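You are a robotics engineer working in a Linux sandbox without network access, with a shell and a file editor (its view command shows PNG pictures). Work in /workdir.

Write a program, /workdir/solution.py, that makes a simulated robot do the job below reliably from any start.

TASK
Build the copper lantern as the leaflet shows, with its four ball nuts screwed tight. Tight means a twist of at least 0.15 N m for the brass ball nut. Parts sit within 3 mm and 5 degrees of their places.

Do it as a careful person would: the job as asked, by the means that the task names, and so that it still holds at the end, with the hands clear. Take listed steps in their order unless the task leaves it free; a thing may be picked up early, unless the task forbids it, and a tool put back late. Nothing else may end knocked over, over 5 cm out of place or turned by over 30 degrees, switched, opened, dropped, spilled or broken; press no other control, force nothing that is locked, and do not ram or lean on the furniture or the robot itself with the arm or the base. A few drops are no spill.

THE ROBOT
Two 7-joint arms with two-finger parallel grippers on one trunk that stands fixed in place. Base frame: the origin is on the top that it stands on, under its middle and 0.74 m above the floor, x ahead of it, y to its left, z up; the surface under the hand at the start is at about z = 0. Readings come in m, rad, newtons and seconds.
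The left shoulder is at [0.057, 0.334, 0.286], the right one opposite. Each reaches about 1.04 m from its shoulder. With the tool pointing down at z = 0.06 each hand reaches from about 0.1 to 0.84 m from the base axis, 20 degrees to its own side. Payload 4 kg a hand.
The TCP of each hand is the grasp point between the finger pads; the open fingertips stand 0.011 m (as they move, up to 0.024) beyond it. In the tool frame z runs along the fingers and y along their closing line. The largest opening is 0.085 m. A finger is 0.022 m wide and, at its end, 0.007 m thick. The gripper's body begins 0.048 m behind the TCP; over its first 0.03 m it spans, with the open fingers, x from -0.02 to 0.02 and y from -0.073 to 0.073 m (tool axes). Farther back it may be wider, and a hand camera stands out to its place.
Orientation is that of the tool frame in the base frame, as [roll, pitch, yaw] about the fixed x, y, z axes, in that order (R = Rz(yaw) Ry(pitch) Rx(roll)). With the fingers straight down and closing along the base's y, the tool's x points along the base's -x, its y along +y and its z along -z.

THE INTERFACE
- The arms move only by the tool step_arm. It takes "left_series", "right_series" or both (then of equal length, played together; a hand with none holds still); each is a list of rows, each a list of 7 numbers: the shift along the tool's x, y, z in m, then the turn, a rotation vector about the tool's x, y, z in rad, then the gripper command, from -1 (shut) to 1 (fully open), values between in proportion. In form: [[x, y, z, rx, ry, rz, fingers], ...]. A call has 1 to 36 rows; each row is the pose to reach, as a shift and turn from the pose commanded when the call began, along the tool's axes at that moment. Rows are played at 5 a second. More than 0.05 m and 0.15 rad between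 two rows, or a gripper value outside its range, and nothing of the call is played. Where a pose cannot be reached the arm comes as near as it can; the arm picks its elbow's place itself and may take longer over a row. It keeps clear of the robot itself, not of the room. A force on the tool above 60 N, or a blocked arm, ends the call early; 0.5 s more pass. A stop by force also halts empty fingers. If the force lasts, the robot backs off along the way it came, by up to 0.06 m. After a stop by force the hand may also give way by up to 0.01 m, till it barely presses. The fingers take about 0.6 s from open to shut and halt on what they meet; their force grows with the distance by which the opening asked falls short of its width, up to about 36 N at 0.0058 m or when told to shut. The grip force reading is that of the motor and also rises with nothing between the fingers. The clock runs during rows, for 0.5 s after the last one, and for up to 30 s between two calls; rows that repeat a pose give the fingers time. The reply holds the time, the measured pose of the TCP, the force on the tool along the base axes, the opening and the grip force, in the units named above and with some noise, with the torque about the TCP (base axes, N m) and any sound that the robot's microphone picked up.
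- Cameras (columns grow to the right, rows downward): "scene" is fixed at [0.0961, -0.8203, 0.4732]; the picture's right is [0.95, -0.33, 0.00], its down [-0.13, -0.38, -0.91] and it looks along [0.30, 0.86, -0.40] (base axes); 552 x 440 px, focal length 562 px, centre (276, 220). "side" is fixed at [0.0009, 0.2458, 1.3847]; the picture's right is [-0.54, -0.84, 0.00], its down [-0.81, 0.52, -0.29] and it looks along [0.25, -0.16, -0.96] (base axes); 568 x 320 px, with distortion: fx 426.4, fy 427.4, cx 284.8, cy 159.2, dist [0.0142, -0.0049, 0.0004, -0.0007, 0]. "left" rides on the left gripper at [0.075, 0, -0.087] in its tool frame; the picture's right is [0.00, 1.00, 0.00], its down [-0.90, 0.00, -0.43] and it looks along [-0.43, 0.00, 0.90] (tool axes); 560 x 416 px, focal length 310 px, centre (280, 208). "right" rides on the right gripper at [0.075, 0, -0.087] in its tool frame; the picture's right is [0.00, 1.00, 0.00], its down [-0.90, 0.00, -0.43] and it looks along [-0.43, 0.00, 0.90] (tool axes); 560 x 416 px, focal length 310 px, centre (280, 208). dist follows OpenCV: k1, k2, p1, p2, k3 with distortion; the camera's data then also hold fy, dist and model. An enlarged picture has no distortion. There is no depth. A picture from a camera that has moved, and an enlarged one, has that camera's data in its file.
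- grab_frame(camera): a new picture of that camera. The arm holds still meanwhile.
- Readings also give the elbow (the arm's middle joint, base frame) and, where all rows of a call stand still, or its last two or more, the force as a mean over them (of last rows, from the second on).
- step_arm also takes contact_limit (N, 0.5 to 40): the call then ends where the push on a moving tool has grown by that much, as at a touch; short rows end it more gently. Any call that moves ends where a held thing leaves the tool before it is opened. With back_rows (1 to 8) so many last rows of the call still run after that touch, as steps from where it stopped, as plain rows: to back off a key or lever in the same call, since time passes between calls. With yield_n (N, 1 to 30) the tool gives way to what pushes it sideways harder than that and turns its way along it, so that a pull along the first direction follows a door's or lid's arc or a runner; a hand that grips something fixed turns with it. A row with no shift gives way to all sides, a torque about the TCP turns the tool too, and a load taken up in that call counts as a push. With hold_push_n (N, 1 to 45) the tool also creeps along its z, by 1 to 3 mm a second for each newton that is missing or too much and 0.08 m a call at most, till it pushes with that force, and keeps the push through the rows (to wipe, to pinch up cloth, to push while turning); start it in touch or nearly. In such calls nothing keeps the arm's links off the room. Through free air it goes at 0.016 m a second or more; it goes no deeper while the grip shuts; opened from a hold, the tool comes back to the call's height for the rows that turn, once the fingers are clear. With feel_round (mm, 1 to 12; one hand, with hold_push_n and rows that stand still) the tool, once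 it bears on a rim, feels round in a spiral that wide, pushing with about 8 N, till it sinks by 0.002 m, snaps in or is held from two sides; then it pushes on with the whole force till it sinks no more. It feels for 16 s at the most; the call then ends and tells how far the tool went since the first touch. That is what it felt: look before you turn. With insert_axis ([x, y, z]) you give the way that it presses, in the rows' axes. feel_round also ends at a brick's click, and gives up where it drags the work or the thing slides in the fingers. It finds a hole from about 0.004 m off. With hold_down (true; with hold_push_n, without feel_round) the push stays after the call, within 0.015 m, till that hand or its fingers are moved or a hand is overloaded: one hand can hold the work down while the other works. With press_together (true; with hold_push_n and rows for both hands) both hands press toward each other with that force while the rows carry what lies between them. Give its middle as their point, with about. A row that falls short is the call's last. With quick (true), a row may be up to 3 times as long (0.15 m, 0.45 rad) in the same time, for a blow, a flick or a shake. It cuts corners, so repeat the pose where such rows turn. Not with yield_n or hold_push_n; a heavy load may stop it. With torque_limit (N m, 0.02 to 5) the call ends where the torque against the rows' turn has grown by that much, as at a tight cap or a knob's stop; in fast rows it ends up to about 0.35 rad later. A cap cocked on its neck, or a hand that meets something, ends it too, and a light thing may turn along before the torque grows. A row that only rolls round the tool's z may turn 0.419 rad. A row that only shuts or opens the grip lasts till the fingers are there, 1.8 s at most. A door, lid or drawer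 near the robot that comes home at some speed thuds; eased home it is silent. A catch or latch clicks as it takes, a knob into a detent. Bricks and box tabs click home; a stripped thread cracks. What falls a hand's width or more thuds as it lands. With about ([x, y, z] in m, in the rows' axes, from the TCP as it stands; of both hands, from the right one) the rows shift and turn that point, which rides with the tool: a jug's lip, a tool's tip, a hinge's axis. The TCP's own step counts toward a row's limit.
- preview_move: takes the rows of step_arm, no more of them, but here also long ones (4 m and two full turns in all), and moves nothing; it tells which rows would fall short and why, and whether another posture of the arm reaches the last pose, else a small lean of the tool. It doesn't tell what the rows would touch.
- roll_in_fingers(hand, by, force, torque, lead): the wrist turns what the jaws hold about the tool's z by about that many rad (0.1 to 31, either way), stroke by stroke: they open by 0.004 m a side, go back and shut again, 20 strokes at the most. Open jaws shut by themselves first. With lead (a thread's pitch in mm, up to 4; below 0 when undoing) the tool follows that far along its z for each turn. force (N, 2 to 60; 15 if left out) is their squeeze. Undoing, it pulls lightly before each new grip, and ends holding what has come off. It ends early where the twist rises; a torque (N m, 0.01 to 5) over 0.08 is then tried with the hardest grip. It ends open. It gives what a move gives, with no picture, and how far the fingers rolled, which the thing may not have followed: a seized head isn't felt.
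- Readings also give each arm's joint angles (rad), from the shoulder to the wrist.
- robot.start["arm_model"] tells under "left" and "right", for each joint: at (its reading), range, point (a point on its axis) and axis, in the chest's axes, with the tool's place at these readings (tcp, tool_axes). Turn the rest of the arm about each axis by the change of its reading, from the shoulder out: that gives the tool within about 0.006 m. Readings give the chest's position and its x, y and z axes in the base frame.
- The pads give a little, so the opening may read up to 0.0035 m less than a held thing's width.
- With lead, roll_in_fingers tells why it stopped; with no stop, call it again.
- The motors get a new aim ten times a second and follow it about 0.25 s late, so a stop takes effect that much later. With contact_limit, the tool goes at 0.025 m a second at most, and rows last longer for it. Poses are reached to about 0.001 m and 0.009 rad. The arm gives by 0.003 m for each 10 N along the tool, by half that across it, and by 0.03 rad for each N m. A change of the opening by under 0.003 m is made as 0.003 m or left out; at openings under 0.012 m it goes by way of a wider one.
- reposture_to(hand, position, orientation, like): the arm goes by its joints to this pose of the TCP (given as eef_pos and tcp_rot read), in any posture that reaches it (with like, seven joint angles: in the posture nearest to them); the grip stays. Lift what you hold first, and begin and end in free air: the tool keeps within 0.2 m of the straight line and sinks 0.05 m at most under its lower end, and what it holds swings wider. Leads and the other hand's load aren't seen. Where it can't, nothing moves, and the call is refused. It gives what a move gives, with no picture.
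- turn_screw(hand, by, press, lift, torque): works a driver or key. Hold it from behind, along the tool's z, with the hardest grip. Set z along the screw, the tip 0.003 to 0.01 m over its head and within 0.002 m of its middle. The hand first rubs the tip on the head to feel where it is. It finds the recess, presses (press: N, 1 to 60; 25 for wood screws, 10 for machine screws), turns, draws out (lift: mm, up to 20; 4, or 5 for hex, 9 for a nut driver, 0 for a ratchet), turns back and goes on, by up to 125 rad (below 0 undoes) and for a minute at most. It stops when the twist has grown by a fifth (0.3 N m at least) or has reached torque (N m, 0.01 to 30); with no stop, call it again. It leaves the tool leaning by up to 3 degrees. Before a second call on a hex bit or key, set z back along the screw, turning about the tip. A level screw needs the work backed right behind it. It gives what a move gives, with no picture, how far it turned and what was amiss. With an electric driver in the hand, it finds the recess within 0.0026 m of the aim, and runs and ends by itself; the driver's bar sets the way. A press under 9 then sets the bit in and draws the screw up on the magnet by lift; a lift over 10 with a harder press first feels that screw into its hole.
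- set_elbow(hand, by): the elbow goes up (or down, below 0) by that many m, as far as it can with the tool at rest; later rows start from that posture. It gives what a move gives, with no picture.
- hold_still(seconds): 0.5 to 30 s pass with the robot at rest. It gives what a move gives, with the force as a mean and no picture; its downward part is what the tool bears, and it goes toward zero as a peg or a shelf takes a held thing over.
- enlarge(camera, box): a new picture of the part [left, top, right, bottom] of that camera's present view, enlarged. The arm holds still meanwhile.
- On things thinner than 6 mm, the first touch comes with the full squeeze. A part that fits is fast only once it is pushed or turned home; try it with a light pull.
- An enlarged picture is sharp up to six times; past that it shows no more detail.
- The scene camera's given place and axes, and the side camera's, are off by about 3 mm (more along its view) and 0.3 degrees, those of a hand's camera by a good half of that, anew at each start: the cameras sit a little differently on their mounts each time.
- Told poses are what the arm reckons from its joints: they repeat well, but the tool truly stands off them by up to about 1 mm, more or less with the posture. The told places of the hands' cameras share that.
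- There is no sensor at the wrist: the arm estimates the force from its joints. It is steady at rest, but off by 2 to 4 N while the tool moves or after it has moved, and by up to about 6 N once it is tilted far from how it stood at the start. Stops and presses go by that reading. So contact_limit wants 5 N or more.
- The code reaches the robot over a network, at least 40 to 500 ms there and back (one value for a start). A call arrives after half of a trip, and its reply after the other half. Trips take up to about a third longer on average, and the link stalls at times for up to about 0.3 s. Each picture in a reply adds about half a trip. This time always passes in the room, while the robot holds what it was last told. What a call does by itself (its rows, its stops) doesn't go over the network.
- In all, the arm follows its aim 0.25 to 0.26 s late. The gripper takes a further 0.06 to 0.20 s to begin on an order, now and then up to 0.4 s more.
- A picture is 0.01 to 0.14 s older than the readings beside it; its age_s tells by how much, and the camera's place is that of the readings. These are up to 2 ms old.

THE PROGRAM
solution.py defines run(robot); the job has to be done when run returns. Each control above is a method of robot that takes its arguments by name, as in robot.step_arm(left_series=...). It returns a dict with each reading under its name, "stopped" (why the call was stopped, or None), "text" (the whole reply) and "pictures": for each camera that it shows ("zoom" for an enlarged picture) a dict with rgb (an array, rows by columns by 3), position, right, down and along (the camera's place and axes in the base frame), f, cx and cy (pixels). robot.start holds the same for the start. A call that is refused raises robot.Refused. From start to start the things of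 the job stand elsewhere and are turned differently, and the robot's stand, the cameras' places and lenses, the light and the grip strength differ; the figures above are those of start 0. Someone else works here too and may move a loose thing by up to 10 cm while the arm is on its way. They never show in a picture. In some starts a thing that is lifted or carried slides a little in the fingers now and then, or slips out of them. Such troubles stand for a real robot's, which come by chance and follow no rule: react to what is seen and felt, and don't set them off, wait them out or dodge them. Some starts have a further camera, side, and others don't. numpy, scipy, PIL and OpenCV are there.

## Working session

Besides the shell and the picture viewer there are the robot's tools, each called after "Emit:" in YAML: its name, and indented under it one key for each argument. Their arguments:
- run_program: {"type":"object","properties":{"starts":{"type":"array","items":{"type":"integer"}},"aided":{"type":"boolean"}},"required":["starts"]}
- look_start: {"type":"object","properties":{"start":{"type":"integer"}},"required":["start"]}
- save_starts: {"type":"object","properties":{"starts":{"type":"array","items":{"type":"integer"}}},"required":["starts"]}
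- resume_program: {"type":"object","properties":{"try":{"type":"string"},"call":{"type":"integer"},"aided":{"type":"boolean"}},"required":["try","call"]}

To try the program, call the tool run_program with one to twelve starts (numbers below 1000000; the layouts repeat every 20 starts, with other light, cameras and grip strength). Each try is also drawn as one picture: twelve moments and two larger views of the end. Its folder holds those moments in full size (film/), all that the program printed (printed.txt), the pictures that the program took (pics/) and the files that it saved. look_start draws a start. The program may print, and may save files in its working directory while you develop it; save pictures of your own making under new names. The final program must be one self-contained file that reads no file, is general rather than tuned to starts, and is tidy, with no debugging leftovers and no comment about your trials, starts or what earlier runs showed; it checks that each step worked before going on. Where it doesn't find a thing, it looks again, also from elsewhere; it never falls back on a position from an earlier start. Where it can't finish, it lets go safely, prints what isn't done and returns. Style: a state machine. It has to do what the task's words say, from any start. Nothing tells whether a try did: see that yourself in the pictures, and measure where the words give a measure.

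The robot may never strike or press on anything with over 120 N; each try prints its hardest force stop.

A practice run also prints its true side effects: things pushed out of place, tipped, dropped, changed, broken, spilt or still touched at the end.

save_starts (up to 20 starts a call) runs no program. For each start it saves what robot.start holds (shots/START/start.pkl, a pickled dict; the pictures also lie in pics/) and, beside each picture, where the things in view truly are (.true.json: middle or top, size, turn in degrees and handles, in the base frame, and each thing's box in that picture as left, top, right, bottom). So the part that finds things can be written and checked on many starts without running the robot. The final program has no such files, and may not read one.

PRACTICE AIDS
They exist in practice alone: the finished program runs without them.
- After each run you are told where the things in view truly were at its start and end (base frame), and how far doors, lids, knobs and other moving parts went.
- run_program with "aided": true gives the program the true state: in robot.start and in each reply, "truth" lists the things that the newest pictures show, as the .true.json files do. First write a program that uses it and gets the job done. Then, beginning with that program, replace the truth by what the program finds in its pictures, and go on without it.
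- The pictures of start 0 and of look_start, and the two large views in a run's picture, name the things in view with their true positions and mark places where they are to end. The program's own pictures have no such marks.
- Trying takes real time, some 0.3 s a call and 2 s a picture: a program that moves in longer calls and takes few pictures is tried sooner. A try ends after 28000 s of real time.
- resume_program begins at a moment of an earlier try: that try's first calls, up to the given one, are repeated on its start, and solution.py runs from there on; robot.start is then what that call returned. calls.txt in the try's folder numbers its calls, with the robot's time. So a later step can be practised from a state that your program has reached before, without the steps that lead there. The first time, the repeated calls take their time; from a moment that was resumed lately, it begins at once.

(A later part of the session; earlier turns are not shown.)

```bash
cd /workdir; cat src/f_machine*
```

```text
# ---------------------------------------------------------------- the state machine

class State(enum.Enum):
    SURVEY = enum.auto()
    CHOOSE = enum.auto()
    APPROACH = enum.auto()
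    GRASP = enum.auto()
    LIFT = enum.auto()
    CARRY = enum.auto()
    ALIGN = enum.auto()
    INSERT = enum.auto()
    SCREW = enum.auto()
    RELEASE = enum.auto()
    CHECK = enum.auto()
    TAKE_UP = enum.auto()
    SET_UP = enum.auto()
    PROP_UP = enum.auto()
    REVISIT = enum.auto()
    REGRIP = enum.auto()
    PUT_BACK = enum.auto()
    RECOVER = enum.auto()
    GIVE_UP = enum.auto()
    FINISH = enum.auto()
    DONE = enum.auto()


SURVEY_ROWS = {"left": (0.39, 0.22, 0.05, -0.12), "right": (-0.56, -0.39, -0.22, -0.05, 0.12)}
HOVER = 6 * MM
TIGHT = 0.24                # N m; well over what the leaflet asks, as the wrist's reading is rough
MOST_LEAN = np.radians(1.5)
RETRY_SHIFTS = np.array([(0, 0), (0, 0), (1, 0), (-1, 0), (0, 1), (0, -1), (2.5, 0), (-2.5, 0)]) * MM
MOST_PLANS = 30
MOST_REVISITS = 8
MOST_SETBACKS = 20          # in a row, with no part fitted between them


class Builder:
    """Each state is a method that returns the next state."""

    def __init__(self, robot):
        self.robot = robot
        self.arms = [Arm(robot, "left"), Arm(robot, "right")]
        self.world = World()
        self.calibrated = self.lantern_lost = False
        self.plan = None
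        self.held = None            # the part's pose in the tool frame, while one is held
        self.surveys = self.setbacks = self.retries = 0

    # ------------------------------------------------------------ looking

    def make_way_for(self, arm):
        for other in self.arms:
            if other is not arm:
                other.park()

    def survey_views(self):
        """Pictures of the whole table; each survey takes them from other places."""
        views, aside = [], (0, 0.04, -0.04)[self.surveys % 3]
        for arm in self.arms:
            self.make_way_for(arm)
            arm.asked = WIDEST
            for k, y in enumerate(SURVEY_ROWS[arm.side]):
                x = (0.42, 0.25)[(k + (arm.side == "left") + self.surveys) % 2]
                arm.swing(tool_pose((x, y + aside + arm.sign * 0.075, 0.38), -arm.sign * np.pi / 2))
                views.append(arm.look())
        self.surveys += 1
        return views

    def views_from(self, arm, tools, points):
        self.make_way_for(arm)
        views = []
        for tool in tools:
            arm.swing(tool)
            views.append(arm.look(points))
        return views

    def calibrate_cameras(self):
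        base = self.world.base
        for arm in reversed(self.arms):
            views = self.views_from(arm, arm.round_about(raised(base.T, 0.215)[:3, 3]), base.corners)
            base.T = calibrate(arm.lens, views, base.T)
        self.calibrated = True

    def close_views(self, place, size):
        """Pictures of a place from four sides; the hand keeps as far off as things around it demand."""
        aloof = np.array([0.33, np.clip(place[1], -0.5, 0.4), 0.38])
        for share in np.linspace(0, 1, 6):
            rounds = {arm: arm.round_about((1 - share) * np.r_[place[:2], 0.215] + share * aloof) for arm in self.arms}
            costs = {arm: max(arm.strain(tool) + self.world.tightness(tool, WIDEST, None) for tool in tools)
                     + 40 * norm(tools[0][:2, 3] - place[:2]) for arm, tools in rounds.items()}
            arm = min(costs, key=costs.get)
            if costs[arm] < 2.5 + 40 * share * norm(place[:2] - aloof[:2]):
                break
        return self.views_from(arm, rounds[arm], place + size * np.array(list(itertools.product((-1, 1), repeat=3))))

    def search(self, shape, views):
        """Looks closely at whatever might be a part that has fallen, and adds it if it is one."""
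        world = self.world
        for guess in world.suspects(shape, views):
            size = max(shape.radius, shape.height / 2)
            close = self.close_views(guess[:3, 3] + UP * min(shape.radius, shape.height / 2), size)
            match = examine(shape, guess, close, world.bodies())
            thing = Thing(shape, match.T)
            _log("  examined", shape.name, guess[:3, 3] / MM, "share %.2f/%d" % (match.share, match.count), apply(match.T, shape.middle) / MM, np.degrees(tilt_of(match.T)).round())
            if match.share > CONFIRMED and not world.runs_through_pane(thing):
                thing.askew = tilt_of(match.T) * size > 2.5 * MM
                world.things.append(thing)
                world.map_room(views)
                return
            world.mistaken.append(Thing(shape, guess))

    def sight_part(self, span, turn):
        """Finds the wanted part within `span` of where it was seen; returns the view."""
        arm, thing = self.plan.arm, self.plan.thing
        view = arm.look(thing.corners, span + 3 * MM)
        spans = (span, span, 0, 0, 0, turn if thing.shape.period else 0)
        match = locate(thing.shape, level(thing.T), [view], spans, resting_doubt(thing.shape),
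                       self.world.bodies(but=[thing]), step=span / 7)
        if match.share < CONFIRMED or match.count < 20:
            thing.astray = False
            self.world.mistaken.append(thing)
            raise Trouble(f"the {thing.shape.name} is not where it was")
        thing.T = match.T
        return view

    def sight_lantern(self, span, doubt):
        """Finds the lantern within `span` of where it was seen, if enough of it shows; returns the view."""
        arm, world = self.plan.arm, self.world
        lantern, others = world.lantern(), world.bodies(but=[world.base] + world.fitted())
        view = arm.look(apply(world.base.T, lantern.corners), span)
        match = locate(lantern, grounded(world.base.T), [view], (span, span, 0, 0, 0, span / 0.1),
                       [doubt, doubt, 0.7 * MM, 0.003, 0.003, doubt / 0.1], others, step=1.2 * MM)
        if match.count >= 60:
            if match.share < FOUND:
                self.lantern_lost = True
                raise Trouble("the lantern is not where it was")
            world.move_base(match.T)
        return view

    def sight_rod(self):
        """Takes the lantern's place from the very rod that the nut goes on, as the frame has play on the rods."""
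        world, rod = self.world, grounded(self.goal())
        view = self.plan.arm.look(apply(rod, ROD_TIP.corners))
        match = locate(ROD_TIP, rod, [view], (2 * MM, 2 * MM, 0, 0, 0, 0), [3 * MM] * 2 + [1e-6] * 4,
                       [(NUT.solids, self.plan.thing.T, 0.7 * MM)], step=0.7 * MM)
        world.move_base(shifted(grounded(world.base.T), (match.T - rod)[:3, 3] * (match.share > CONFIRMED)))

    def sight_held(self):
        """Finds how the part now sits in the fingers. Only edges that run across the picture show a slide."""
        arm, thing, shape = self.plan.arm, self.plan.thing, self.plan.thing.shape
        if not self.holding():
            raise Trouble(f"the {shape.name} is no longer between the fingers")
        start, room = arm.at @ self.held, max(self.plan.job.depth - self.slide(), 4 * MM)
        view = arm.look(np.vstack([apply(T, shape.corners) for T in (start, raised(start, -room))]), 6 * MM)
        across = shape.edges[np.abs(view.trace(shape.edges, start[None])[1][0, :, 1]) > 0.5]
        spin = {ROOF: 0.05, FRAME: 0.01, PANE: 0.005}.get(shape, 1e-6)
        doubt = [0.6 * MM, 0.3 * MM, 0.4 * MM, 0.005, 0.01, spin]
        pivot = plumb(arm.at)
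        firm = fit(shape, start, [view], doubt, pivot=pivot, reach=1.2 * MM, edges=across)
        slid = locate(shape, raised(start, -room / 2), [view], (3 * MM, 0, room / 2 + 6 * MM, 0, 0.03, 0),
                      [2 * MM, 0.3 * MM, room, 0.01, 0.015, spin], pivot=pivot, step=0.7 * MM, edges=across)
        match = fit(shape, (slid if slid.share > firm.share + 0.12 else firm).T, [view], doubt, pivot=pivot,
                    reach=0.7 * MM)
        if match.share < CONFIRMED:
            raise Trouble(f"the {shape.name} does not show in the fingers")
        self.held, thing.T = inv(view.tool) @ match.T, match.T

    def sight_placed(self):
        """Finds the part that was let go, at its seat or close to it; None if it does not show."""
        arm, thing, goal = self.plan.arm, self.plan.thing, self.goal()
        view = arm.look(apply(goal, thing.shape.corners), 8 * MM)
        match = self.world.match_seated(thing, view)
        astray = locate(thing.shape, raised(goal, 5 * MM), [view], (7 * MM, 7 * MM, 7 * MM, 0, 0, 0),
                        [8 * MM, 8 * MM, 8 * MM, 0.05, 0.05, 0.05 if thing.shape.period else 1e-6],
                        self.world.bodies(but=[thing]), step=1.4 * MM)
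        if astray.share > match.share + 0.15:
            match = astray
        return match.T if match.share > FOUND else None

    # ------------------------------------------------------------ handling

    def holding(self):
        return self.held is not None and self.plan.arm.opening > self.plan.job.squeeze + 1.2 * MM

    def slide(self):
        """How far the held part has slid down in the fingers."""
        return -(self.plan.grip @ self.held)[2, 3]

    def grip_pose(self):
        T, grip = self.plan.thing.T, self.plan.grip
        tool = level(T) @ grip
        tool[:2, 3] = (T @ grip)[:2, 3]
        return tool

    def grip_held(self, meant):
        """The part's pose in the fingers that have shut near the meant pose; the pads centre and square it."""
        offset = inv(self.plan.arm.at) @ meant
        return pose(offset[:3, 3] * (1, 0, 1), turn_of(offset) * (0, 1, 0)) @ inv(self.plan.grip)

    def goal(self):
        """Where the part's foot has to go."""
        plan = self.plan
        if plan.seat is None:
            return plan.goal
        seat = level(self.world.base.T) @ plan.seat
        return seat @ upright(yaw=min(plan.job.turns, key=lambda a: abs(wrap(yaw_of(seat) + a - yaw_of(plan.goal)))))

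    def entry(self):
        """How far above its goal the held part can first touch."""
        if self.plan.seat is not None:
            return self.plan.job.entry
        return {POST: 30 * MM, PANE: 13 * MM}.get(self.plan.thing.shape, 0) if self.plan.goal[2, 3] > 3 * MM else 0

    def bring_foot_to(self, height, guarded=False):
        """Takes the held part to a height over its goal, and makes up for what the arm stays short."""
        arm, goal = self.plan.arm, self.goal()
        aside = RETRY_SHIFTS[self.retries % len(RETRY_SHIFTS)]
        foot = shifted(goal, upright(yaw=heading_of(goal @ self.plan.grip))[:3, :3] @ (*aside, height))
        tool = foot @ inv(self.held)
        if not guarded:
            arm.slide(tool)
        elif arm.feel(straight(arm.aim, tool, 0.005), 10):
            raise Trouble(f"the {self.plan.thing.shape.name} met something on its way down")
        short = (foot - arm.at @ self.held)[:3, 3] * (1, 1, 0)
        if guarded and norm(short) > 0.4 * MM:
            arm.nudge(0.6 * short)
        self.plan.thing.T = arm.at @ self.held

    def lower_to(self, tool):
        """Takes the hand over a pose and feels its way down to it."""
        arm = self.plan.arm
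        arm.follow(straight(arm.aim, raised(tool, arm.aim[2, 3] - tool[2, 3])))
        self.reach(tool)

    def reach(self, tool):
        """Feels its way straight to a pose."""
        arm = self.plan.arm
        if arm.feel(straight(arm.aim, tool, 0.005), 9):
            self.world.blocked.append(tool)
            self.setbacks += 1
            raise Trouble("the hand met something on its way")

    def shut(self):
        arm, job = self.plan.arm, self.plan.job
        arm.grip(job.squeeze)
        if abs(arm.opening - job.width + 1 * MM) > job.leeway or arm.opening < job.squeeze + 1.2 * MM:
            self.world.blocked.append(arm.at)
            raise Trouble(f"the fingers did not take the {job.shape.name}")

    def let_go(self):
        """Opens the fingers, only a crack at first, so that the part comes to rest before it is free to tip."""
        arm, job = self.plan.arm, self.plan.job
        for opening in (job.width + 4 * MM, job.straddle):
            if arm.asked < opening:
                arm.grip(opening)
        self.held = None

    def withdraw(self):
        """Takes the hand clear of the part and all around it."""
        self.let_go()
        self.plan.arm.rise_to(max(CLEAR_HEIGHT, self.plan.thing.corners[:, 2].max()) + 0.038)

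    # ------------------------------------------------------------ states

    def survey(self):
        """Finds the base and all loose parts from above."""
        if not self.surveys:
            for arm in self.arms:
                arm.rise_to(0.38)
            for arm in sorted(self.arms, key=lambda arm: -arm.sign * arm.at[1, 3]):
                arm.reposture(arm.parking)
        views = self.survey_views()
        if self.calibrated:
            self.world.find_lantern(views)
        else:
            self.world.find_base(views)
            self.calibrate_cameras()
        self.world.find_parts(views)
        self.world.map_room(views)
        self.lantern_lost, job = False, self.world.next_job()
        for rack in self.world.all_of(PANE_RACK) if self.world.upset and job is JOBS[PANE] else []:
            self.world.find_racked_panes(rack, self.close_views(raised(rack.T, 0.06)[:3, 3], 0.09))
            self.world.map_room(views)
        if job and not self.world.loose(job.shape):
            self.search(job.shape, views)
        return State.CHOOSE

    def choose(self):
        """Takes the leaflet's next step and picks a part, an arm and a grip for it."""
        self.plan, self.retries = None, 0
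        if self.setbacks > MOST_SETBACKS:
            return State.GIVE_UP
        for thing in self.world.fitted():
            if not thing.checked and thing.revisits < MOST_REVISITS:
                self.plan = thing.plan
                return State.REVISIT
        job = self.world.next_job()
        if job is None:
            return State.FINISH
        if not self.world.loose(job.shape):
            self.setbacks += 2
            raise Trouble(f"no {job.shape.name} was found")
        for plan in itertools.islice(Planner(self.world, self.arms, job).best_first(), MOST_PLANS):
            self.make_way_for(plan.arm)
            above_part, above_goal = overhead(plan.thing.T, plan.grip), overhead(plan.goal, plan.grip)
            if plan.arm.can_follow([above_part, plan.thing.T @ plan.grip, above_part,
                                    viewpoint(plan.goal, plan.grip), above_goal, plan.goal @ plan.grip]):
                self.plan = plan
                if plan.thing.leans_on_rack:
                    return State.PROP_UP
                return State.TAKE_UP if plan.thing.askew else State.APPROACH
        self.setbacks += 2
        raise Trouble(f"neither arm can move the {job.shape.name}")

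    def approach(self):
        """Checks the part from above and lowers the open fingers round it."""
        arm = self.plan.arm
        arm.asked = self.plan.job.straddle
        arm.swing(overhead(level(self.plan.thing.T), self.plan.grip))
        self.sight_part(9 * MM, 0.09)
        self.lower_to(self.grip_pose())
        return State.GRASP

    def grasp(self):
        """Centres the fingers on the part and shuts them."""
        arm, thing = self.plan.arm, self.plan.thing
        view = self.sight_part(4 * MM, 0.04)
        miss = (self.grip_pose() - view.tool)[:3, 3]
        if norm(miss) > 0.6 * MM:
            arm.nudge(miss)
        self.shut()
        self.held, self.plan.origin, thing.astray = self.grip_held(self.grip_pose()), level(thing.T), False
        return State.LIFT

    def lift(self):
        """Lifts the part and checks the hold; one that has slid too far goes back, to be taken anew."""
        plan = self.plan
        plan.arm.rise_to(overhead(plan.goal, plan.grip)[2, 3])
        self.sight_held()
        if self.slide() > plan.job.depth / 2 and plan.goal is not plan.origin and not self.retries:
            print(f"LIFT: the {plan.thing.shape.name} has slid by {self.slide() / MM:.0f} mm")
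            return State.PUT_BACK
        return State.CARRY

    def carry(self):
        """Takes the part over its goal."""
        arm, over_goal = self.plan.arm, raised(viewpoint(self.goal(), self.plan.grip), self.slide())
        arm.rise_to(over_goal[2, 3])
        arm.swing(over_goal)
        return State.ALIGN

    def align(self):
        """Lines the part up over its goal: first from travelling height, then from just above."""
        seated = self.plan.seat is not None
        self.sight_held()
        if seated:
            self.sight_lantern(7 * MM, 10 * MM)
        if seated and self.plan.thing.shape is NUT:
            self.sight_rod()
        high, low = CLEAR_HEIGHT - self.goal()[2, 3], self.entry() + HOVER
        self.bring_foot_to(high)
        self.bring_foot_to(low, guarded=True)
        if seated and high - low > 0.06:
            self.sight_lantern(1.2 * MM, 0.7 * MM)
            self.bring_foot_to(low)
        return State.INSERT

    def insert(self):
        """Lowers the part until it bears, and checks that this is at its seat."""
        plan, arm, thing = self.plan, self.plan.arm, self.plan.thing
        on_thread = thing.shape is NUT and plan.seat is not None
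        bottom = self.goal()[2, 3] + THREAD * on_thread
        drop = (arm.at @ self.held)[2, 3] - bottom
        entered, beyond = min(HOVER + 4 * MM, drop), drop + (1.5 if plan.seat is None else 15) * MM
        marks = [raised(arm.aim, -depth) for depth in (0, entered, max(drop - 4 * MM, entered), beyond)]
        path = [T for a, b, stride in zip(marks, marks[1:], (1 * MM, 5 * MM, 1 * MM)) for T in straight(a, b, stride)]
        touched = arm.feel(path, 8)
        thing.T = arm.at @ self.held
        short = thing.T[2, 3] - bottom
        _log(f"  touched {touched} at {short / MM:.1f} mm")
        if not touched and plan.seat is not None:
            raise Trouble(f"the {thing.shape.name} found nothing to stand on")
        if short > (0.6 * MM if on_thread else np.clip(self.entry() / 2, 3 * MM, 5 * MM)):
            raise Trouble(f"the {thing.shape.name} stopped {short / MM:.0f} mm too high")
        if plan.seat is None:
            return State.RELEASE
        self.sight_lantern(2.4 * MM, 1 * MM)
        thing.seat, thing.plan = plan.seat, plan
        return State.SCREW if on_thread else State.RELEASE

    def screw(self):
        """Turns the nut on. It is tight once the twist is reached at the end of its thread, or again and again."""
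        arm, nut = self.plan.arm, self.plan.thing
        self.held = None
        turned, stopped = arm.roll(31.0, TIGHT)
        nut.turned, nut.stops = nut.turned + max(turned, 1.0), nut.stops + stopped
        nut.T = raised(self.goal(), THREAD * max(1 - nut.turned / THREAD_TURN, 0))
        nut.tight = stopped and (nut.turned > 0.8 * THREAD_TURN or nut.stops > 2)
        if nut.tight:
            return State.RELEASE
        if nut.turned > (2 + nut.revisits / 2) * THREAD_TURN:
            raise Trouble("the ball nut does not come tight")
        return State.REGRIP if arm.at[2, 3] > self.grip_pose()[2, 3] + 3 * MM else State.SCREW

    def release(self):
        """Lets go and rises clear."""
        self.withdraw()
        if self.plan.seat is not None:
            return State.CHECK
        self.plan.thing.T = self.goal()
        self.plan.thing.stagings += 1
        self.setbacks += 1
        if self.plan.thing.askew:
            self.world.lose(self.plan.thing)
        return State.SURVEY if self.lantern_lost or self.plan.thing.askew else State.CHOOSE

    def check(self):
        """Looks whether the part sits as the leaflet shows, and whether the panes still stand upright."""
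        thing, world = self.plan.thing, self.world
        view = self.sight_lantern(6 * MM, 5 * MM)
        goal, T = self.goal(), self.sight_placed()
        if T is None:
            world.lose(thing)
            raise Trouble(f"the {thing.shape.name} does not show where it was put")
        miss = norm(apply(T, thing.shape.middle) - apply(goal, thing.shape.middle))
        _log("  off", (apply(T, thing.shape.middle) - apply(goal, thing.shape.middle)) / MM, np.degrees(tilt_of(T)))
        if thing.shape is PANE:
            for pane in world.fitted(PANE):
                pane.checked &= tilt_of(world.match_seated(pane, view).T) < MOST_LEAN
        in_place = miss < 3 * MM and tilt_of(T) < (MOST_LEAN if thing.shape is PANE else np.radians(5))
        if in_place and (thing.tight or thing.shape is not NUT):
            thing.checked, self.setbacks = True, 0
            return State.CHOOSE
        print(f"CHECK: the {thing.shape.name} sits {miss / MM:.0f} mm off its place")
        thing.T, thing.revisits, self.setbacks = T, thing.revisits + 1, self.setbacks + 1
        if thing.shape is NUT or thing.shape is PANE and norm(T[:3, 3] - goal[:3, 3]) < 3 * MM:
            return State.REGRIP if thing.revisits < MOST_REVISITS else State.CHOOSE
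        thing.seat, thing.astray = None, True
        return State.CHOOSE

    def take_up(self):
        """Takes a fallen part just as it lies."""
        plan, arm = self.plan, self.plan.arm
        arm.asked = plan.job.straddle
        arm.swing(overhead(plan.thing.T, plan.grip))
        arm.raise_elbow()
        self.lower_to(plan.thing.T @ plan.grip)
        self.shut()
        self.held, plan.origin = inv(plan.grip), plan.thing.T
        return State.SET_UP if plan.righting else State.LIFT

    def set_up(self):
        """Turns a toppled part in the air and sets it down on the table."""
        plan, arm = self.plan, self.plan.arm
        tool, above = plan.goal @ plan.grip, overhead(plan.goal, plan.grip)
        arm.rise_to(overhead(plan.origin, plan.grip)[2, 3])
        arm.swing(above)
        arm.raise_elbow()
        self.lower_to(raised(tool, 6 * MM))
        arm.feel(straight(arm.aim, raised(tool, -2 * MM), 1 * MM), 8)
        return State.RELEASE

    def prop_up(self):
        """Reaches in from the side for a leaning pane, and turns it upright about its foot."""
        plan, arm, pane = self.plan, self.plan.arm, self.plan.thing
        beside = pane.T @ upright(np.sign(plan.grip[0, 3]) * 18 * MM)
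        arm.asked = plan.job.straddle
        arm.swing(overhead(beside, plan.grip))
        self.lower_to(beside @ plan.grip)
        self.reach(pane.T @ plan.grip)
        self.shut()
        self.held, plan.origin = self.grip_held(pane.T @ plan.grip), plan.goal
        stood = raised(plan.goal, pane.T[2, 3] - plan.goal[2, 3] + 1 * MM)
        arm.feel([blend(pane.T, stood, k / 12) @ plan.grip for k in range(1, 13)], 12)
        return State.INSERT

    def revisit(self):
        """Goes back over a fitted part that is not known to sit well."""
        arm = self.plan.arm
        self.plan.thing.revisits += 1
        self.make_way_for(arm)
        arm.asked = self.plan.job.straddle
        arm.swing(overhead(self.goal(), self.plan.grip))
        return State.CHECK

    def regrip(self):
        """Takes a fitted part anew where it stands: a nut to screw it on, a leaning pane to stand it upright."""
        arm, thing, goal = self.plan.arm, self.plan.thing, self.goal()
        tool = goal @ self.plan.grip
        self.let_go()
        if thing.shape is NUT:
            height = np.clip(thing.T[2, 3] - goal[2, 3], 0, THREAD)
            self.lower_to(tool_pose(tool[:3, 3] + UP * height, heading_of(arm.aim)))
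            return State.SCREW
        self.lower_to(shifted(tool, apply(thing.T, thing.shape.middle) - apply(goal, thing.shape.middle)))
        arm.slide(tool)
        arm.grip(self.plan.job.squeeze)
        return State.RELEASE

    def put_back(self):
        """Turns the plan round, so that the held part returns to where it was taken from."""
        self.plan.seat, self.plan.goal, self.retries = None, self.plan.origin, 0
        return State.CARRY

    def recover(self):
        """Tries again with the part that is still held, or else takes stock anew."""
        if self.setbacks > MOST_SETBACKS:
            return State.GIVE_UP
        if self.holding() and self.plan.thing.seat is None:
            self.retries += 1
            if self.plan.righting:
                self.plan.goal = self.plan.origin
                return State.SET_UP if self.retries < 3 else State.GIVE_UP
            hopeless = self.lantern_lost or self.retries >= len(RETRY_SHIFTS)
            return State.PUT_BACK if hopeless and self.plan.goal is not self.plan.origin else State.CARRY
        if self.held is not None and self.plan.thing.seat is None:
            self.world.lose(self.plan.thing)
        if self.plan:
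            self.withdraw()
        self.plan = None
        return State.SURVEY

    def give_up(self):
        """Sets down what is held: where it came from or, if the arm does not get there, straight below."""
        if self.holding():
            arm, above = self.plan.arm, overhead(self.plan.origin, self.plan.grip)
            with contextlib.suppress(Trouble):
                arm.rise_to(above[2, 3])
                arm.swing(above)
            arm.feel(straight(arm.aim, raised(arm.aim, -(arm.at @ self.held)[2, 3] - 0.01), 0.004), 8)
        if self.plan:
            self.withdraw()
        return State.FINISH

    def finish(self):
        """Tells what is not done, and takes both hands away."""
        missing = {job.shape.name: len(job.seats) - sum(thing.checked for thing in self.world.fitted(job.shape))
                   for job in LEAFLET}
        undone = [f"{count} x {name}" for name, count in missing.items() if count]
        print("Not done: " + ", ".join(undone) if undone else "The lantern is built.")
        if not self.holding():
            for arm in self.arms:
                arm.park()
        return State.DONE

    def step(self, state):
        try:
            return getattr(self, state.name.lower())()
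        except (Trouble, self.robot.Refused) as trouble:
            print(f"{state.name}: {trouble}")
            self.setbacks += 1
            return {State.GIVE_UP: State.FINISH, State.FINISH: State.DONE}.get(state, State.RECOVER)


def run(robot):
    builder, state = Builder(robot), State.SURVEY
    while state is not State.DONE:
        state = builder.step(state)
```

```bash
cd /workdir; cat src/e_world*
```

```text
# ---------------------------------------------------------------- the leaflet

ALL_ROUND = np.arange(24) * np.pi / 12
LEANS = np.radians([0, 10, -10, 20, -20, 30, -30, 40, -40])
CLEAR_HEIGHT = 0.175        # whatever travels keeps above this
THREAD = 6.5 * MM           # how far a nut runs down its rod
THREAD_TURN = 2 * np.pi * THREAD / PITCH


class Job:
    """One step of the leaflet: where its parts go and how they are handled (given in mm).

    `seats` are (x, y, z, yaw) on the base, and `entry` is how far above its seat a part can first
    touch. `grips` are (x, y, fingertip height, heading) on the part, across `width`. A round part
    that has toppled is taken at the height `waist` on its axis.
    """

    def __init__(self, shape, seats, entry, width, grips, waist=0.0, squeeze=0.0, may_lean=True):
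        self.shape, self.entry, self.width, self.squeeze = shape, entry * MM, width * MM, squeeze * MM
        self.waist = UP * waist * MM
        self.seats = [upright(x * MM, y * MM, z * MM, yaw) for x, y, z, yaw in seats]
        self.grip_places, self.leans = grips, LEANS if may_lean else LEANS[:1]
        self.straddle, self.depth, self.leeway = self.width + 16 * MM, shape.height - grips[0][2] * MM, 3 * MM
        self.turns = np.arange(0, 6.2, shape.period) if shape.period else ALL_ROUND

    def across(self, width):
        """The same job with a close grip across another width, for a part that has toppled."""
        job = copy.copy(self)
        job.width, job.straddle, job.leeway = width, width + 8 * MM, 0.4 * width
        job.squeeze = self.squeeze if width > self.width - 1 * MM else 0
        return job

    def grips(self, lean):
        """Poses of the tool in the part's frame."""
        pad, corner = 6 * MM, 11 * MM * abs(np.sin(lean))
        back = pose((0, 0, pad - fingertip_reach(self.width)))
        return [tool_pose((x * MM, y * MM, tip * MM + pad * np.cos(lean) + corner), heading, lean) @ back
                for x, y, tip, heading in self.grip_places]


def all_round(tip):
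    return [(0, 0, tip, heading) for heading in ALL_ROUND]


LEAFLET = [
    Job(HOLDER, [(0, 0, 20, 0)], 5, 47.2, all_round(13), waist=31),
    Job(TEA_LIGHT, [(0, 0, 47.5, 0)], 9, 38, all_round(10.5), waist=9.3, squeeze=35, may_lean=False),
    Job(POST, [(x, y, 26, 0) for x, y in RODS], 119, 15, all_round(54), waist=56),
    Job(PANE, [(52 * np.sin(a), -52 * np.cos(a), 14, a) for a in QUARTERS], 11, 4.6,
        [(0, 0, 70, heading) for heading in (0, np.pi)]),
    Job(FRAME, [(0, 0, 126, 0)], 19, 29,
        [(51 * np.sin(a), -51 * np.cos(a), -6, a + flip) for a in QUARTERS for flip in (0, np.pi)]),
    Job(NUT, [(*RODS[k], 136, 0) for k in (0, 2, 1, 3)], 9, 25.4, all_round(2.5), waist=9.4, may_lean=False),
    Job(ROOF, [(0, 0, 129, 0)], 7, 18, all_round(50), waist=64),
]
JOBS = {job.shape: job for job in LEAFLET}


# ---------------------------------------------------------------- what is on the table

TABLE_CORNER = np.array([-0.08, -0.8, 0.0])
TABLE_CELLS = np.mgrid[-0.08:0.70:0.003, -0.8:0.62:0.003].reshape(2, -1).T
VOXEL, VOXEL_COUNTS = 0.008, (98, 178, 38)
FOUND = 0.45                # least share of a thing's edges that pictures from afar have to bear out
CONFIRMED = 0.55            # the same for a single, close picture
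RACKS = {POST: POST_RACK, PANE: PANE_RACK, FRAME: FRAME_REST}
SLOTS = {POST: [upright(-32 * MM, y * MM, POST.stored_at) for y in (-78, -26, 26, 78)],
         PANE: [upright(0, y * MM, PANE.stored_at) for y in (-71.7, -23.9, 23.9, 71.7)]}


class Thing:
    """A part or a rack. A fitted part has a `seat` on the base and the `plan` that brought it there."""

    def __init__(self, shape, T):
        self.shape, self.T = shape, T
        self.seat = self.plan = None
        self.checked = self.tight = self.astray = self.askew = False
        self.stagings = self.revisits = self.turned = self.stops = 0

    @property
    def corners(self):
        return apply(self.T, self.shape.corners)

    @property
    def toppled(self):
        return self.askew and tilt_of(self.T) > 0.5 and self.shape is not PANE

    @property
    def leans_on_rack(self):
        return self.askew and self.shape is PANE and 0 < self.T[2, 3] < 0.03

    def gap(self, points):
        local = apply(inv(self.T), points)
        return np.min([solid.gap(local) for solid in self.shape.solids], axis=0)

    def covers(self, cells, margin):
        """Which cells of the table lie within a margin of its outline, seen from above."""
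        outline = ConvexHull(self.corners[:, :2]).equations
        return (cells @ outline[:, :2].T + outline[:, 2]).max(axis=1) < margin


def room_at(room, points):
    """The distances of points from what a map of the room counts as taken."""
    index = ((points - TABLE_CORNER) / VOXEL).astype(int)
    mapped = ((index >= 0) & (index < room.shape)).all(axis=1)
    return np.where(mapped, room[tuple(index.T * mapped)], 1)


def crowding(gap):
    return (max(0.016 - gap, 0) / 0.01) ** 2


class World:
    """The things found so far, and the room that unknown things may take up."""

    def __init__(self):
        self.base, self.things, self.mistaken = None, [], []
        self.room = self.first_room = None
        self.blocked = []           # poses of the tool that did not work out
        self.upset = False          # whether anything has fallen so far

    def all_of(self, shape):
        return [thing for thing in self.things if thing.shape is shape]

    def loose(self, shape):
        """The parts that may be taken next; one that lies badly on the lantern or leans comes before all others."""
        things = [thing for thing in self.all_of(shape) if thing.seat is None]
        leaning = sorted((thing for thing in things if thing.askew), key=lambda thing: -tilt_of(thing.T))
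        return [thing for thing in things if thing.astray] or leaning[:1] or things

    def fitted(self, shape=None):
        return [thing for thing in self.things if thing.seat is not None and shape in (None, thing.shape)]

    def free_seats(self, job):
        return [seat for seat in job.seats if all(apart(seat, thing.seat) > 0.01 for thing in self.fitted(job.shape))]

    def next_job(self):
        return next((job for job in LEAFLET if self.free_seats(job)), None)

    def lose(self, thing):
        """Forgets a part that may have ended up anywhere, and any way up."""
        self.things = [other for other in self.things if other is not thing]
        self.upset = True

    def bodies(self, but=()):
        return [(thing.shape.solids, thing.T, 0.7 * MM) for thing in self.things if thing not in but]

    def move_base(self, T):
        self.base.T = T
        for thing in self.fitted():
            thing.T = T @ thing.seat

    def lantern(self):
        """The base with all that is fitted, as one shape. Panes have play, so they only hide."""
        edges, solids = [BASE.edges], list(BASE.solids)
        for thing in self.fitted():
            rows = thing.shape.edges if thing.shape is FRAME else thing.shape.edges[::2]
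            solids += [Solid(apply(thing.seat, solid.corners) / MM) for solid in thing.shape.solids]
            if thing.checked and thing.shape is not PANE:
                edges.append(placed(rows, thing.seat))
        edges = np.vstack(edges)
        bold = np.arange(len(edges)) % (len(edges) // 150) == 0
        return Shape("lantern", [edges[bold]], [edges[~bold]], solids, BASE.period, "any", round_spots(62, 25, 8))

    def match_seated(self, thing, view):
        """Looks for a fitted part at its seat, where a pane may lean in its groove."""
        spans = (2 * MM, 2 * MM, 0, 0, 0, 0)
        doubt = [2 * MM, 2 * MM, 0.7 * MM, 0.01, 0.01, 0.05 if thing.shape.period else 1e-6]
        if thing.shape is PANE:
            spans, doubt = (1 * MM, 0, 0, 0.06, 0, 0), [1 * MM, 0.7 * MM, 0.5 * MM, 0.05, 0.005, 0.01]
        return locate(thing.shape, level(self.base.T) @ thing.seat, [view], spans, doubt, self.bodies(but=[thing]))

    # ------------------------------------------------------------ taking stock

    def places(self, shape):
        """Where a part of this shape could stand: on the free table, or on its own rack."""
        cells, heights = TABLE_CELLS, np.zeros(len(TABLE_CELLS))
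        for thing in self.things:
            if thing.shape is POST_RACK and shape in (NUT, POST) or thing.shape is PANE_RACK and shape is PANE:
                heights[thing.covers(cells, 0)] = shape.stored_at
            elif thing.shape is FRAME_REST and shape is FRAME:
                heights[thing.covers(cells, 0.02)] = shape.stored_at
            else:
                heights[thing.covers(cells, 0.005)] = np.nan
        if shape in RACKS and not self.all_of(RACKS[shape]):
            heights += shape.stored_at
        return np.c_[cells, heights][~np.isnan(heights)]

    def find_base(self, views):
        """The cameras are not calibrated yet and may disagree, so one view that bears the base out will do."""
        for match in detect(BASE, views, np.c_[TABLE_CELLS, np.zeros(len(TABLE_CELLS))]):
            singles = (fit(BASE, match.T, [view], resting_doubt(BASE), reach=3 * MM) for view in views)
            if any(single.share > CONFIRMED and single.count > 200 for single in singles):
                self.base = Thing(BASE, match.T)
                self.things = [self.base]
                return
        raise Trouble("the lantern base was not found")

    def find_lantern(self, views):
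        """Finds the base again, with whatever it carries by now."""
        lantern, before = self.lantern(), grounded(self.base.T)
        cells = TABLE_CELLS[norm(TABLE_CELLS - before[:2, 3]) < 0.15]
        found = detect(lantern, views, np.c_[cells, np.zeros(len(cells))])[:1]
        starts = [before] + [m.T @ upright(yaw=a) for m in found for a in QUARTERS]
        nearest = sorted(views, key=lambda view: apart(view.camera, starts[-1]))[:4]
        best = max((fit(lantern, T, nearest, resting_doubt(BASE)) for T in starts),
                   key=lambda m: m.share - 0.02 * abs(wrap(yaw_of(m.T) - yaw_of(before))))
        if best.share < FOUND:
            raise Trouble("the lantern was not found")
        self.move_base(best.T)

    def find_parts(self, views):
        """Forgets the loose parts and finds them anew.

        From afar a squat part looks much the same any way up, so after a fall it only counts where it stood before.
        """
        before = [t for t in self.things if not t.askew]
        self.things = [t for t in self.things if t.shape not in JOBS or t.seat is not None or t.astray]
        for shape in (FRAME, ROOF, PANE, POST, HOLDER, TEA_LIGHT, NUT):
            missing = len(JOBS[shape].seats) - len(self.all_of(shape))
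            if missing:
                self.find(shape, views, missing)
            if self.upset and shape.height < 2 * shape.radius:
                self.things = [t for t in self.things if t.shape is not shape or t.seat is not None or t.astray
                               or any(old.shape is shape and apart(old.T, t.T) < 4 * MM for old in before)]

    def find(self, shape, views, missing):
        """Adds the likeliest parts of a shape. A slot of their rack speaks for one, an earlier mistake against it."""
        others = self.bodies()
        matches = [m for m in detect(shape, views, self.places(shape), others, missing) if m.share > FOUND]
        if shape in SLOTS:
            if not self.all_of(RACKS[shape]):
                self.find_rack(shape, matches, views)
            slots = [rack.T @ slot for rack in self.all_of(RACKS[shape]) for slot in SLOTS[shape]]
            matches += [Match(m.T, m.share + 0.2, m.count) for m in confirm(shape, slots, views, others)
                        if m.share > FOUND]
        for match in matches:
            match.share -= 0.1 * sum(t.shape is shape and apart(t.T, match.T) < 0.008 for t in self.mistaken)
        matches = [m for m in distinct(matches, missing) if m.share > FOUND + 0.08]
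        self.things += [Thing(shape, m.T) for m in matches]
        if shape is FRAME and matches and not self.all_of(FRAME_REST):
            self.find_frame_rest(matches[0].T, views)

    def find_rack(self, shape, matches, views):
        """Adds the rack, which is sought under pairs of parts that stand as far apart as two of its slots."""
        rack, guesses = RACKS[shape], []
        for a, b in sorted(itertools.permutations(matches, 2), key=lambda pair: -pair[0].share - pair[1].share):
            x, y = (b.T - a.T)[:2, 3]
            guesses += [upright(*a.T[:2, 3], shape.stored_at, np.arctan2(-x, y)) @ inv(first)
                        for first, second in itertools.combinations(SLOTS[shape], 2)
                        if abs(apart(first, second) - np.hypot(x, y)) < 5 * MM]
        found = distinct([locate(rack, T, views, (3 * MM, 3 * MM, 0, 0, 0, 0.04), resting_doubt(rack), step=1.5 * MM)
                          for T in guesses[:12]], 1)
        self.things += [Thing(rack, m.T) for m in found if m.share > FOUND]

    def find_racked_panes(self, rack, views):
        """Finds the loose panes anew in close views of their rack: in its slots or, after a fall, leaning on it."""
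        stale = [thing for thing in self.all_of(PANE) if thing.seat is None and not thing.astray]
        match = locate(PANE_RACK, level(rack.T), views, (15 * MM, 15 * MM, 0, 0, 0, 0.15), resting_doubt(PANE_RACK),
                       self.bodies(but=stale + [rack]), step=2.5 * MM)
        if match.share < FOUND:
            return
        rack.T, self.things = match.T, [thing for thing in self.things if thing not in stale]
        slots, doubt = [rack.T @ slot for slot in SLOTS[PANE]], [4 * MM, 0.02, 4 * MM, 0.3, 0.02, 0.05]
        for leans, spans in (([0], (0, 0, 0, 0.17, 0, 0)), ([-0.45, 0.45], (3 * MM, 24 * MM, 0, 0.22, 0, 0.04))):
            starts = [slot @ pose(UP * 12 * MM * bool(lean), (lean, 0, 0)) for slot in slots for lean in leans
                      if all(apart(slot, pane.T) > 0.02 for pane in self.all_of(PANE))]
            matches = [locate(PANE, T, views, spans, doubt, self.bodies(), step=2 * MM) for T in starts]
            _log('  panes', [('%.2f/%d' % (m.share, m.count), (inv(rack.T) @ m.T)[:3, 3] * 1e3, round(tilt_of(m.T), 2)) for m in matches])
            for match in distinct(matches, len(slots) - len(self.all_of(PANE))):
                if match.share > CONFIRMED and all(apart(match.T, pane.T) > 0.01 for pane in self.all_of(PANE)):
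                    self.things.append(Thing(PANE, match.T))
                    self.things[-1].askew = tilt_of(match.T) > 0.07

    def find_frame_rest(self, T, views):
        """The frame lies on a bar that runs across its window one way or the other."""
        def bare(rest):
            spots = apply(rest, [(0, y * MM, 12 * MM) for y in (-28, -22, 22, 28)])
            return sum(view.sample(view.colour("table"), view.project(spots)).sum()
                       for view in views if view.shows(view.project(spots)).all())
< truncated lines 283-311 >
...turn thing.shape is POST and any(pane.gap(apply(thing.T, POST.spots)).min() < 5 * MM
                                           for pane in self.all_of(PANE))

    def map_room(self, views):
        """Whatever no camera saw through, down to the table or to a known thing, counts as taken.

        The tall things are leaflets, whose faces slope away from the robot.
        """
        centres = TABLE_CORNER + VOXEL * (np.indices(VOXEL_COUNTS).reshape(3, -1).T + 0.5)
        known = [solid.corners for solid in STAND] + [apply(thing.T, solid.corners)
                                                      for thing in self.things for solid in thing.shape.solids]
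        free = np.zeros(len(centres), bool)
        for view in views:
            explained = view.colour("table").astype(np.uint8)
            for corners in known:
                if apply(inv(view.camera), corners)[:, 2].min() > 0.03:
                    cv2.fillConvexPoly(explained, cv2.convexHull(view.project(corners).astype(np.int32)), 1)
            explained = cv2.morphologyEx(explained, cv2.MORPH_CLOSE, np.ones((7, 7), np.uint8))
            free |= view.sample(explained * view.clear, view.project(centres)) > 0
        taken = np.logical_and.accumulate(~free.reshape(VOXEL_COUNTS), axis=2)
        tall = taken[..., round(0.15 / VOXEL)]
        slopes = 3 + 2.1 * ndimage.distance_transform_edt(tall, sampling=(1, 10))
        taken[tall] &= np.arange(VOXEL_COUNTS[2]) < slopes[tall, None]
        self.room = VOXEL * (ndimage.distance_transform_edt(~taken) - ndimage.distance_transform_edt(taken) - 0.5)
        if self.first_room is None:
            self.first_room = self.room[..., :1].copy()

    # ------------------------------------------------------------ clearance

    def tightness(self, tool, opening, taken):
        """How crowded the hand is at a pose: 0 with room to spare, infinite where it would touch."""
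        points = apply(tool, hand_skin(round(opening / MM)))
        low = points[points[:, 2] < 0.23]
        gaps = [np.inf if points[:, 2].min() > 1.5 * MM else 0]
        gaps += [solid.gap(points[::3]).min() - 0.008 for solid in STAND if solid.gap(tool[:3, 3]) < 0.3]
        for thing in self.things:
            near = low[norm(low[:, :2] - thing.T[:2, 3]) < thing.shape.radius + 0.02]
            near = near[near[:, 2] < thing.corners[:, 2].max() + 0.02]
            gap = thing.gap(near).min(initial=1)
            gaps.append(gap + 0.012 if thing is taken and gap > 2 * MM else gap)
        if min(gaps) < 1.0 * MM:
            return np.inf
        return sum(map(crowding, gaps)) + 2 * crowding(max(room_at(self.room, points).min() - 0.01, -0.04))


# ---------------------------------------------------------------- planning

DETOUR = 5                  # the cost of setting a part down on the way


class Plan:
    """Which arm takes which part by which grip, and where it goes: a seat, or a spot on the table."""

    def __init__(self, cost, arm, thing, grip, goal, seat, job):
        self.cost, self.arm, self.thing, self.grip, self.goal, self.seat = cost, arm, thing, grip, goal, seat
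        self.job, self.righting, self.origin = job, thing.toppled, None


def overhead(foot, grip):
    """The tool's pose with the part straight above `foot`, at travelling height."""
    under_foot = 8 * MM * (grip[2, 3] < 0.02) + POST.height * tilt_of(foot) / np.pi
    return raised(foot, CLEAR_HEIGHT - foot[2, 3] + under_foot) @ grip


def viewpoint(foot, grip):
    """Where the goal is looked at from; a part that is held off its middle is moved out of the view."""
    aside = (foot @ grip)[:3, 1] * inv(grip)[1, 3]
    return shifted(overhead(foot, grip), 2.6 * aside)


def pad_spot(heights, leans):
    """Where on the pads to hold a point, (across, behind the tip), so that they clear the table in each lean."""
    across = np.arange(-7, 8)[:, None] * MM
    spare = heights - 2.5 * MM - 11 * MM * np.abs(np.sin(leans)) - across * np.sin(leans)
    depths = np.minimum((spare / np.maximum(np.cos(leans), 0.05)).min(axis=1), 12 * MM)
    best = (np.minimum(depths, 11 * MM - np.abs(across[:, 0])) - 0.01 * np.abs(across[:, 0])).argmax()
    return across[best, 0], depths[best]


class Planner:
    """Weighs the ways of moving one of a job's parts."""

    def __init__(self, world, arms, job):
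        self.world, self.arms, self.job, self.known = world, arms, job, {}

    def cost(self, arm, foot, grip, taken=None, job=None):
        """What speaks against this arm holding a part at `foot`."""
        tool = foot @ grip
        key = (tool.round(4) + 0.0).tobytes()
        if (arm, key) not in self.known:
            poses = [tool, (tool + overhead(foot, grip)) / 2, overhead(foot, grip)]
            self.known[arm, key] = max(map(arm.strain, poses if taken else poses + [viewpoint(foot, grip)]))
            if self.job.shape is NUT and not taken and not job:
                self.known[arm, key] += abs(arm.posture(tool)[0][6])
        if self.known[arm, key] < np.inf and key not in self.known:
            self.known[key] = (self.world.tightness(tool, (job or self.job).straddle, taken)
                               + 2 * DETOUR * sum(mismatch(tool, T) < 0.025 for T in self.world.blocked))
        return self.known[arm, key] + self.known.get(key, 0)

    def plans(self, goals, lean, extra):
        """The best way to one of the goals, which are (pose, seat) pairs, for each good grip."""
        plans = []
        for arm, thing in itertools.product(self.arms, self.world.loose(self.job.shape) if goals else []):
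            grips = [(0, grip) for grip in self.job.grips(lean)]
            if thing.shape is FRAME and self.world.upset:
                grips += [(DETOUR, raised(grip, 8.5 * MM)) for _, grip in grips]
            picks = sorted(((shallow + self.cost(arm, thing.T, grip, thing), grip) for shallow, grip in grips),
                           key=lambda pick: pick[0])
            for pick_cost, grip in picks[:8]:
                if pick_cost == np.inf:
                    break
                ways = [(self.cost(arm, T @ upright(yaw=turn), grip)
                         + 0.05 * abs(wrap(yaw_of(T) + turn - yaw_of(thing.T))), T @ upright(yaw=turn), seat)
                        for T, seat in goals for turn in self.job.turns]
                cost, goal, seat = min(ways, key=lambda way: way[0])
                if cost < np.inf:
                    cost += pick_cost + extra + 2 * DETOUR * thing.stagings * (seat is None)
                    plans.append(Plan(cost, arm, thing, grip, goal, seat, self.job))
        return plans

    def free_spots(self, arms, radius, reach=(0.3, 0.62)):
        """Roomy places on the table within this reach of one of the arms, best first."""
        cells = np.mgrid[0.12:0.56:0.02, -0.44:0.45:0.02].reshape(2, -1).T
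        points = np.c_[cells, np.full(len(cells), 0.004)]
        others = [thing.gap(points) for thing in self.world.things] + [solid.gap(points) for solid in STAND]
        room = np.min(others + [room_at(self.world.room, points)], axis=0)
        scores = np.minimum(room - radius, 0.06) - 0.05 * norm(cells - self.world.base.T[:2, 3])
        easy = np.any([np.digitize(norm(cells - arm.shoulder[:2]), reach) == 1 for arm in arms], axis=0)
        scores[~easy | (room < radius + 0.015)] = -np.inf
        return [upright(*cells[k]) for k in peaks(cells, scores, 0.05, 12)]

    def staging_goals(self):
        """Spots where a part can be set down, to be taken from there straight to its seat."""
        seats = [self.world.base.T @ seat @ upright(yaw=turn)
                 for seat in self.world.free_seats(self.job) for turn in self.job.turns]
        fitters = [arm for arm in self.arms
                   if any(self.cost(arm, T, grip) < 6 for T in seats for grip in self.job.grips(0)[:8])]
        return [(T, None) for T in self.free_spots(fitters, self.job.shape.radius)] if fitters else []

    def tumbles(self, thing):
        """Yields (cost, grip, width, pose on the table) for turning a toppled part about the line of the grip.

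        It is stood up, laid from its head onto its side, or just moved. A post may stand on either end;
        the other parts settle onto their feet from a slight tilt.
        """
        job, tilt = self.job, tilt_of(thing.T)
        waist = apply(thing.T, job.waist)
        steps = [(0, min(tilt - 0.27, 1.62)) if tilt < 2.06 else (DETOUR, tilt - 0.27 - np.pi / 2)]
        if thing.shape is POST:
            steps = [(0, tilt), (0, tilt - np.pi)]
        steps.append((2 * DETOUR, 0))
        for yaw, (cost, step) in itertools.product(ALL_ROUND[::2] if tilt > 3 else [bearing(thing.T)], steps):
            turned = pose(turn=(0, -step, 0)) @ inv(upright(*waist, yaw)) @ thing.T
            turned = raised(turned, -apply(turned, job.shape.corners)[:, 2].min())
            heights = np.array([waist[2] - thing.corners[:, 2].min(), apply(turned, job.waist)[2]])
            for side, lean in itertools.product((1, -1), np.radians(np.arange(-37.5, 38, 7.5))):
                leans = np.array([lean, lean + side * step])
                across, depth = pad_spot(heights, leans)
                if depth > 2 * MM and -0.67 < leans[1] < 1.12:
                    tool = tool_pose(waist, yaw + (side < 0) * np.pi, lean)
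                    grip = inv(thing.T) @ tool @ pose((-across, 0, depth - fingertip_reach(job.width)))
                    yield cost + leans @ leans + 10 * MM / depth, grip, job.width, turned

    def shuffles(self, thing):
        """Yields the same for merely moving a toppled part into the open, by whatever grip there is room for."""
        middle, corners = apply(thing.T, thing.shape.middle), thing.corners
        turned = shifted(thing.T, -np.r_[middle[:2], corners[:, 2].min()])
        holds = [upright(*middle, bearing(thing.T) + yaw) @ upright(x * MM) for yaw in ALL_ROUND for x in (0, -6, 6)]
        if thing.shape is POST:
            holds = [upright(*apply(thing.T, UP * z * MM), bearing(thing.T) + yaw)
                     for yaw in (0, np.pi) for z in range(10, 100, 10)]
        for hold, lean, most in itertools.product(holds, LEANS[[0, 3, 4, 7, 8]], (8 * MM, 1.5 * MM)):
            sides = apply(inv(hold), corners)[:, 1]
            point, width = apply(hold, (0, (sides.min() + sides.max()) / 2, 0)), np.ptp(sides)
            across, depth = pad_spot(point[2] - corners[:, 2].min(), np.array([lean]))
            depth = min(depth, most)
            if depth > 1 * MM and width < 0.07:
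                tool = tool_pose(point, yaw_of(hold), lean) @ pose((-across, 0, depth - fingertip_reach(width)))
                awkward = 3 * abs(np.sin(2 * (yaw_of(hold) - bearing(thing.T)))) + norm(point - middle) / 0.02
                yield 2 * DETOUR + awkward + abs(lean) + 6 * MM / depth, inv(thing.T) @ tool, width, turned

    def setting_down(self, arm, thing, spot, grip, job, turned):
        """The best (cost, pose) for a toppled part at a spot. A hand that leans far points away from its shoulder."""
        outward, tool, options = np.arctan2(*(spot[:3, 3] - arm.shoulder)[1::-1]), turned @ grip, []
        for twist in np.arange(-2, 3) * (0.25 if lean_of(tool) > STEEP else 1):
            goal = spot @ upright(yaw=outward + twist - heading_of(tool)) @ turned
            cost = self.cost(arm, goal, grip, None, job) + 4 * max(abs(outward) - 1, 0)
            if abs(goal[2, 2]) < 0.9:
                next_grip = self.cost(arm, spot, tool_pose(0.03 * UP, outward, -0.5), thing)
                cost += abs(wrap(bearing(goal) - outward)) + min(next_grip, DETOUR)
            options.append((cost, goal))
        return min(options, key=lambda option: option[0])

    def rightings(self, thing, ways):
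        """The plans for a toppled part, by cost."""
        shape, plans = thing.shape, []
        ways = [(cost, grip, self.job.across(width), turned) for cost, grip, width, turned in ways]
        for arm in self.arms:
            spots = {True: self.free_spots([arm], shape.radius + 0.01, (0.54, 0.76)),
                     False: self.free_spots([arm], max(shape.radius, shape.height / 2))}
            picks = [(way[0] + self.cost(arm, thing.T, way[1], thing, way[2]), *way[1:]) for way in ways]
            for pick_cost, grip, job, turned in sorted(picks, key=lambda pick: pick[0])[:6]:
                goals = [self.setting_down(arm, thing, spot, grip, job, turned)
                         for spot in spots[lean_of(turned @ grip) > STEEP]]
                plans += [Plan(pick_cost + cost, arm, thing, grip, goal, None, job)
                          for cost, goal in sorted(goals, key=lambda option: option[0])[:3]]
        return sorted((plan for plan in plans if plan.cost < np.inf), key=lambda plan: plan.cost)

    def proppings(self, pane):
        """The plans for a leaning pane, by cost: it is taken low on a side edge and stood in the nearest slot."""
        job, plans = self.job.across(self.job.width), []
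        slots = [rack.T @ slot @ upright(yaw=turn)
                 for rack in self.world.all_of(PANE_RACK) for slot in SLOTS[PANE] for turn in job.turns]
        goal = min(slots, key=lambda slot: mismatch(slot, pane.T))
        for arm, side, z, heading in itertools.product(self.arms, (1, -1), (30, 40, 50), (0, np.pi)):
            tip = tool_pose((side * 39.5 * MM, 0, z * MM), heading, -side * np.cos(heading) * LEANS.max())
            grip = tip @ pose(-UP * fingertip_reach(job.width))
            cost = self.cost(arm, pane.T, grip, pane, job) + arm.strain(goal @ grip)
            plans += [Plan(cost, arm, pane, grip, goal, None, job)] * (cost < np.inf)
        return sorted(plans, key=lambda plan: plan.cost)

    def best_first(self):
        """Yields the plans by cost; leaning grips and detours are only worked out when they are needed."""
        first = self.world.loose(self.job.shape)[0]
        if first.leans_on_rack:
            yield from self.proppings(first)
            return
        if first.toppled:
            plans = self.rightings(first, self.tumbles(first))
            if not plans or plans[0].cost > 2.5 * DETOUR:
                plans += self.rightings(first, self.shuffles(first))
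            yield from sorted(plans, key=lambda plan: plan.cost)
            return
        goals = {False: [(self.world.base.T @ seat, seat) for seat in self.world.free_seats(self.job)]}
        kinds = [(4 * abs(lean), lean, False) for lean in self.job.leans]
        if self.job.shape not in (PANE, FRAME):
            kinds += [(4 * abs(lean) + DETOUR, lean, True) for lean in LEANS]
        plans = []
        for least, lean, staged in sorted(kinds):
            while plans and plans[0].cost < least + 1.5:
                yield plans.pop(0)
            if staged not in goals:
                goals[staged] = self.staging_goals()
            plans = sorted(plans + self.plans(goals[staged], lean, least), key=lambda plan: plan.cost)
        yield from plans
```

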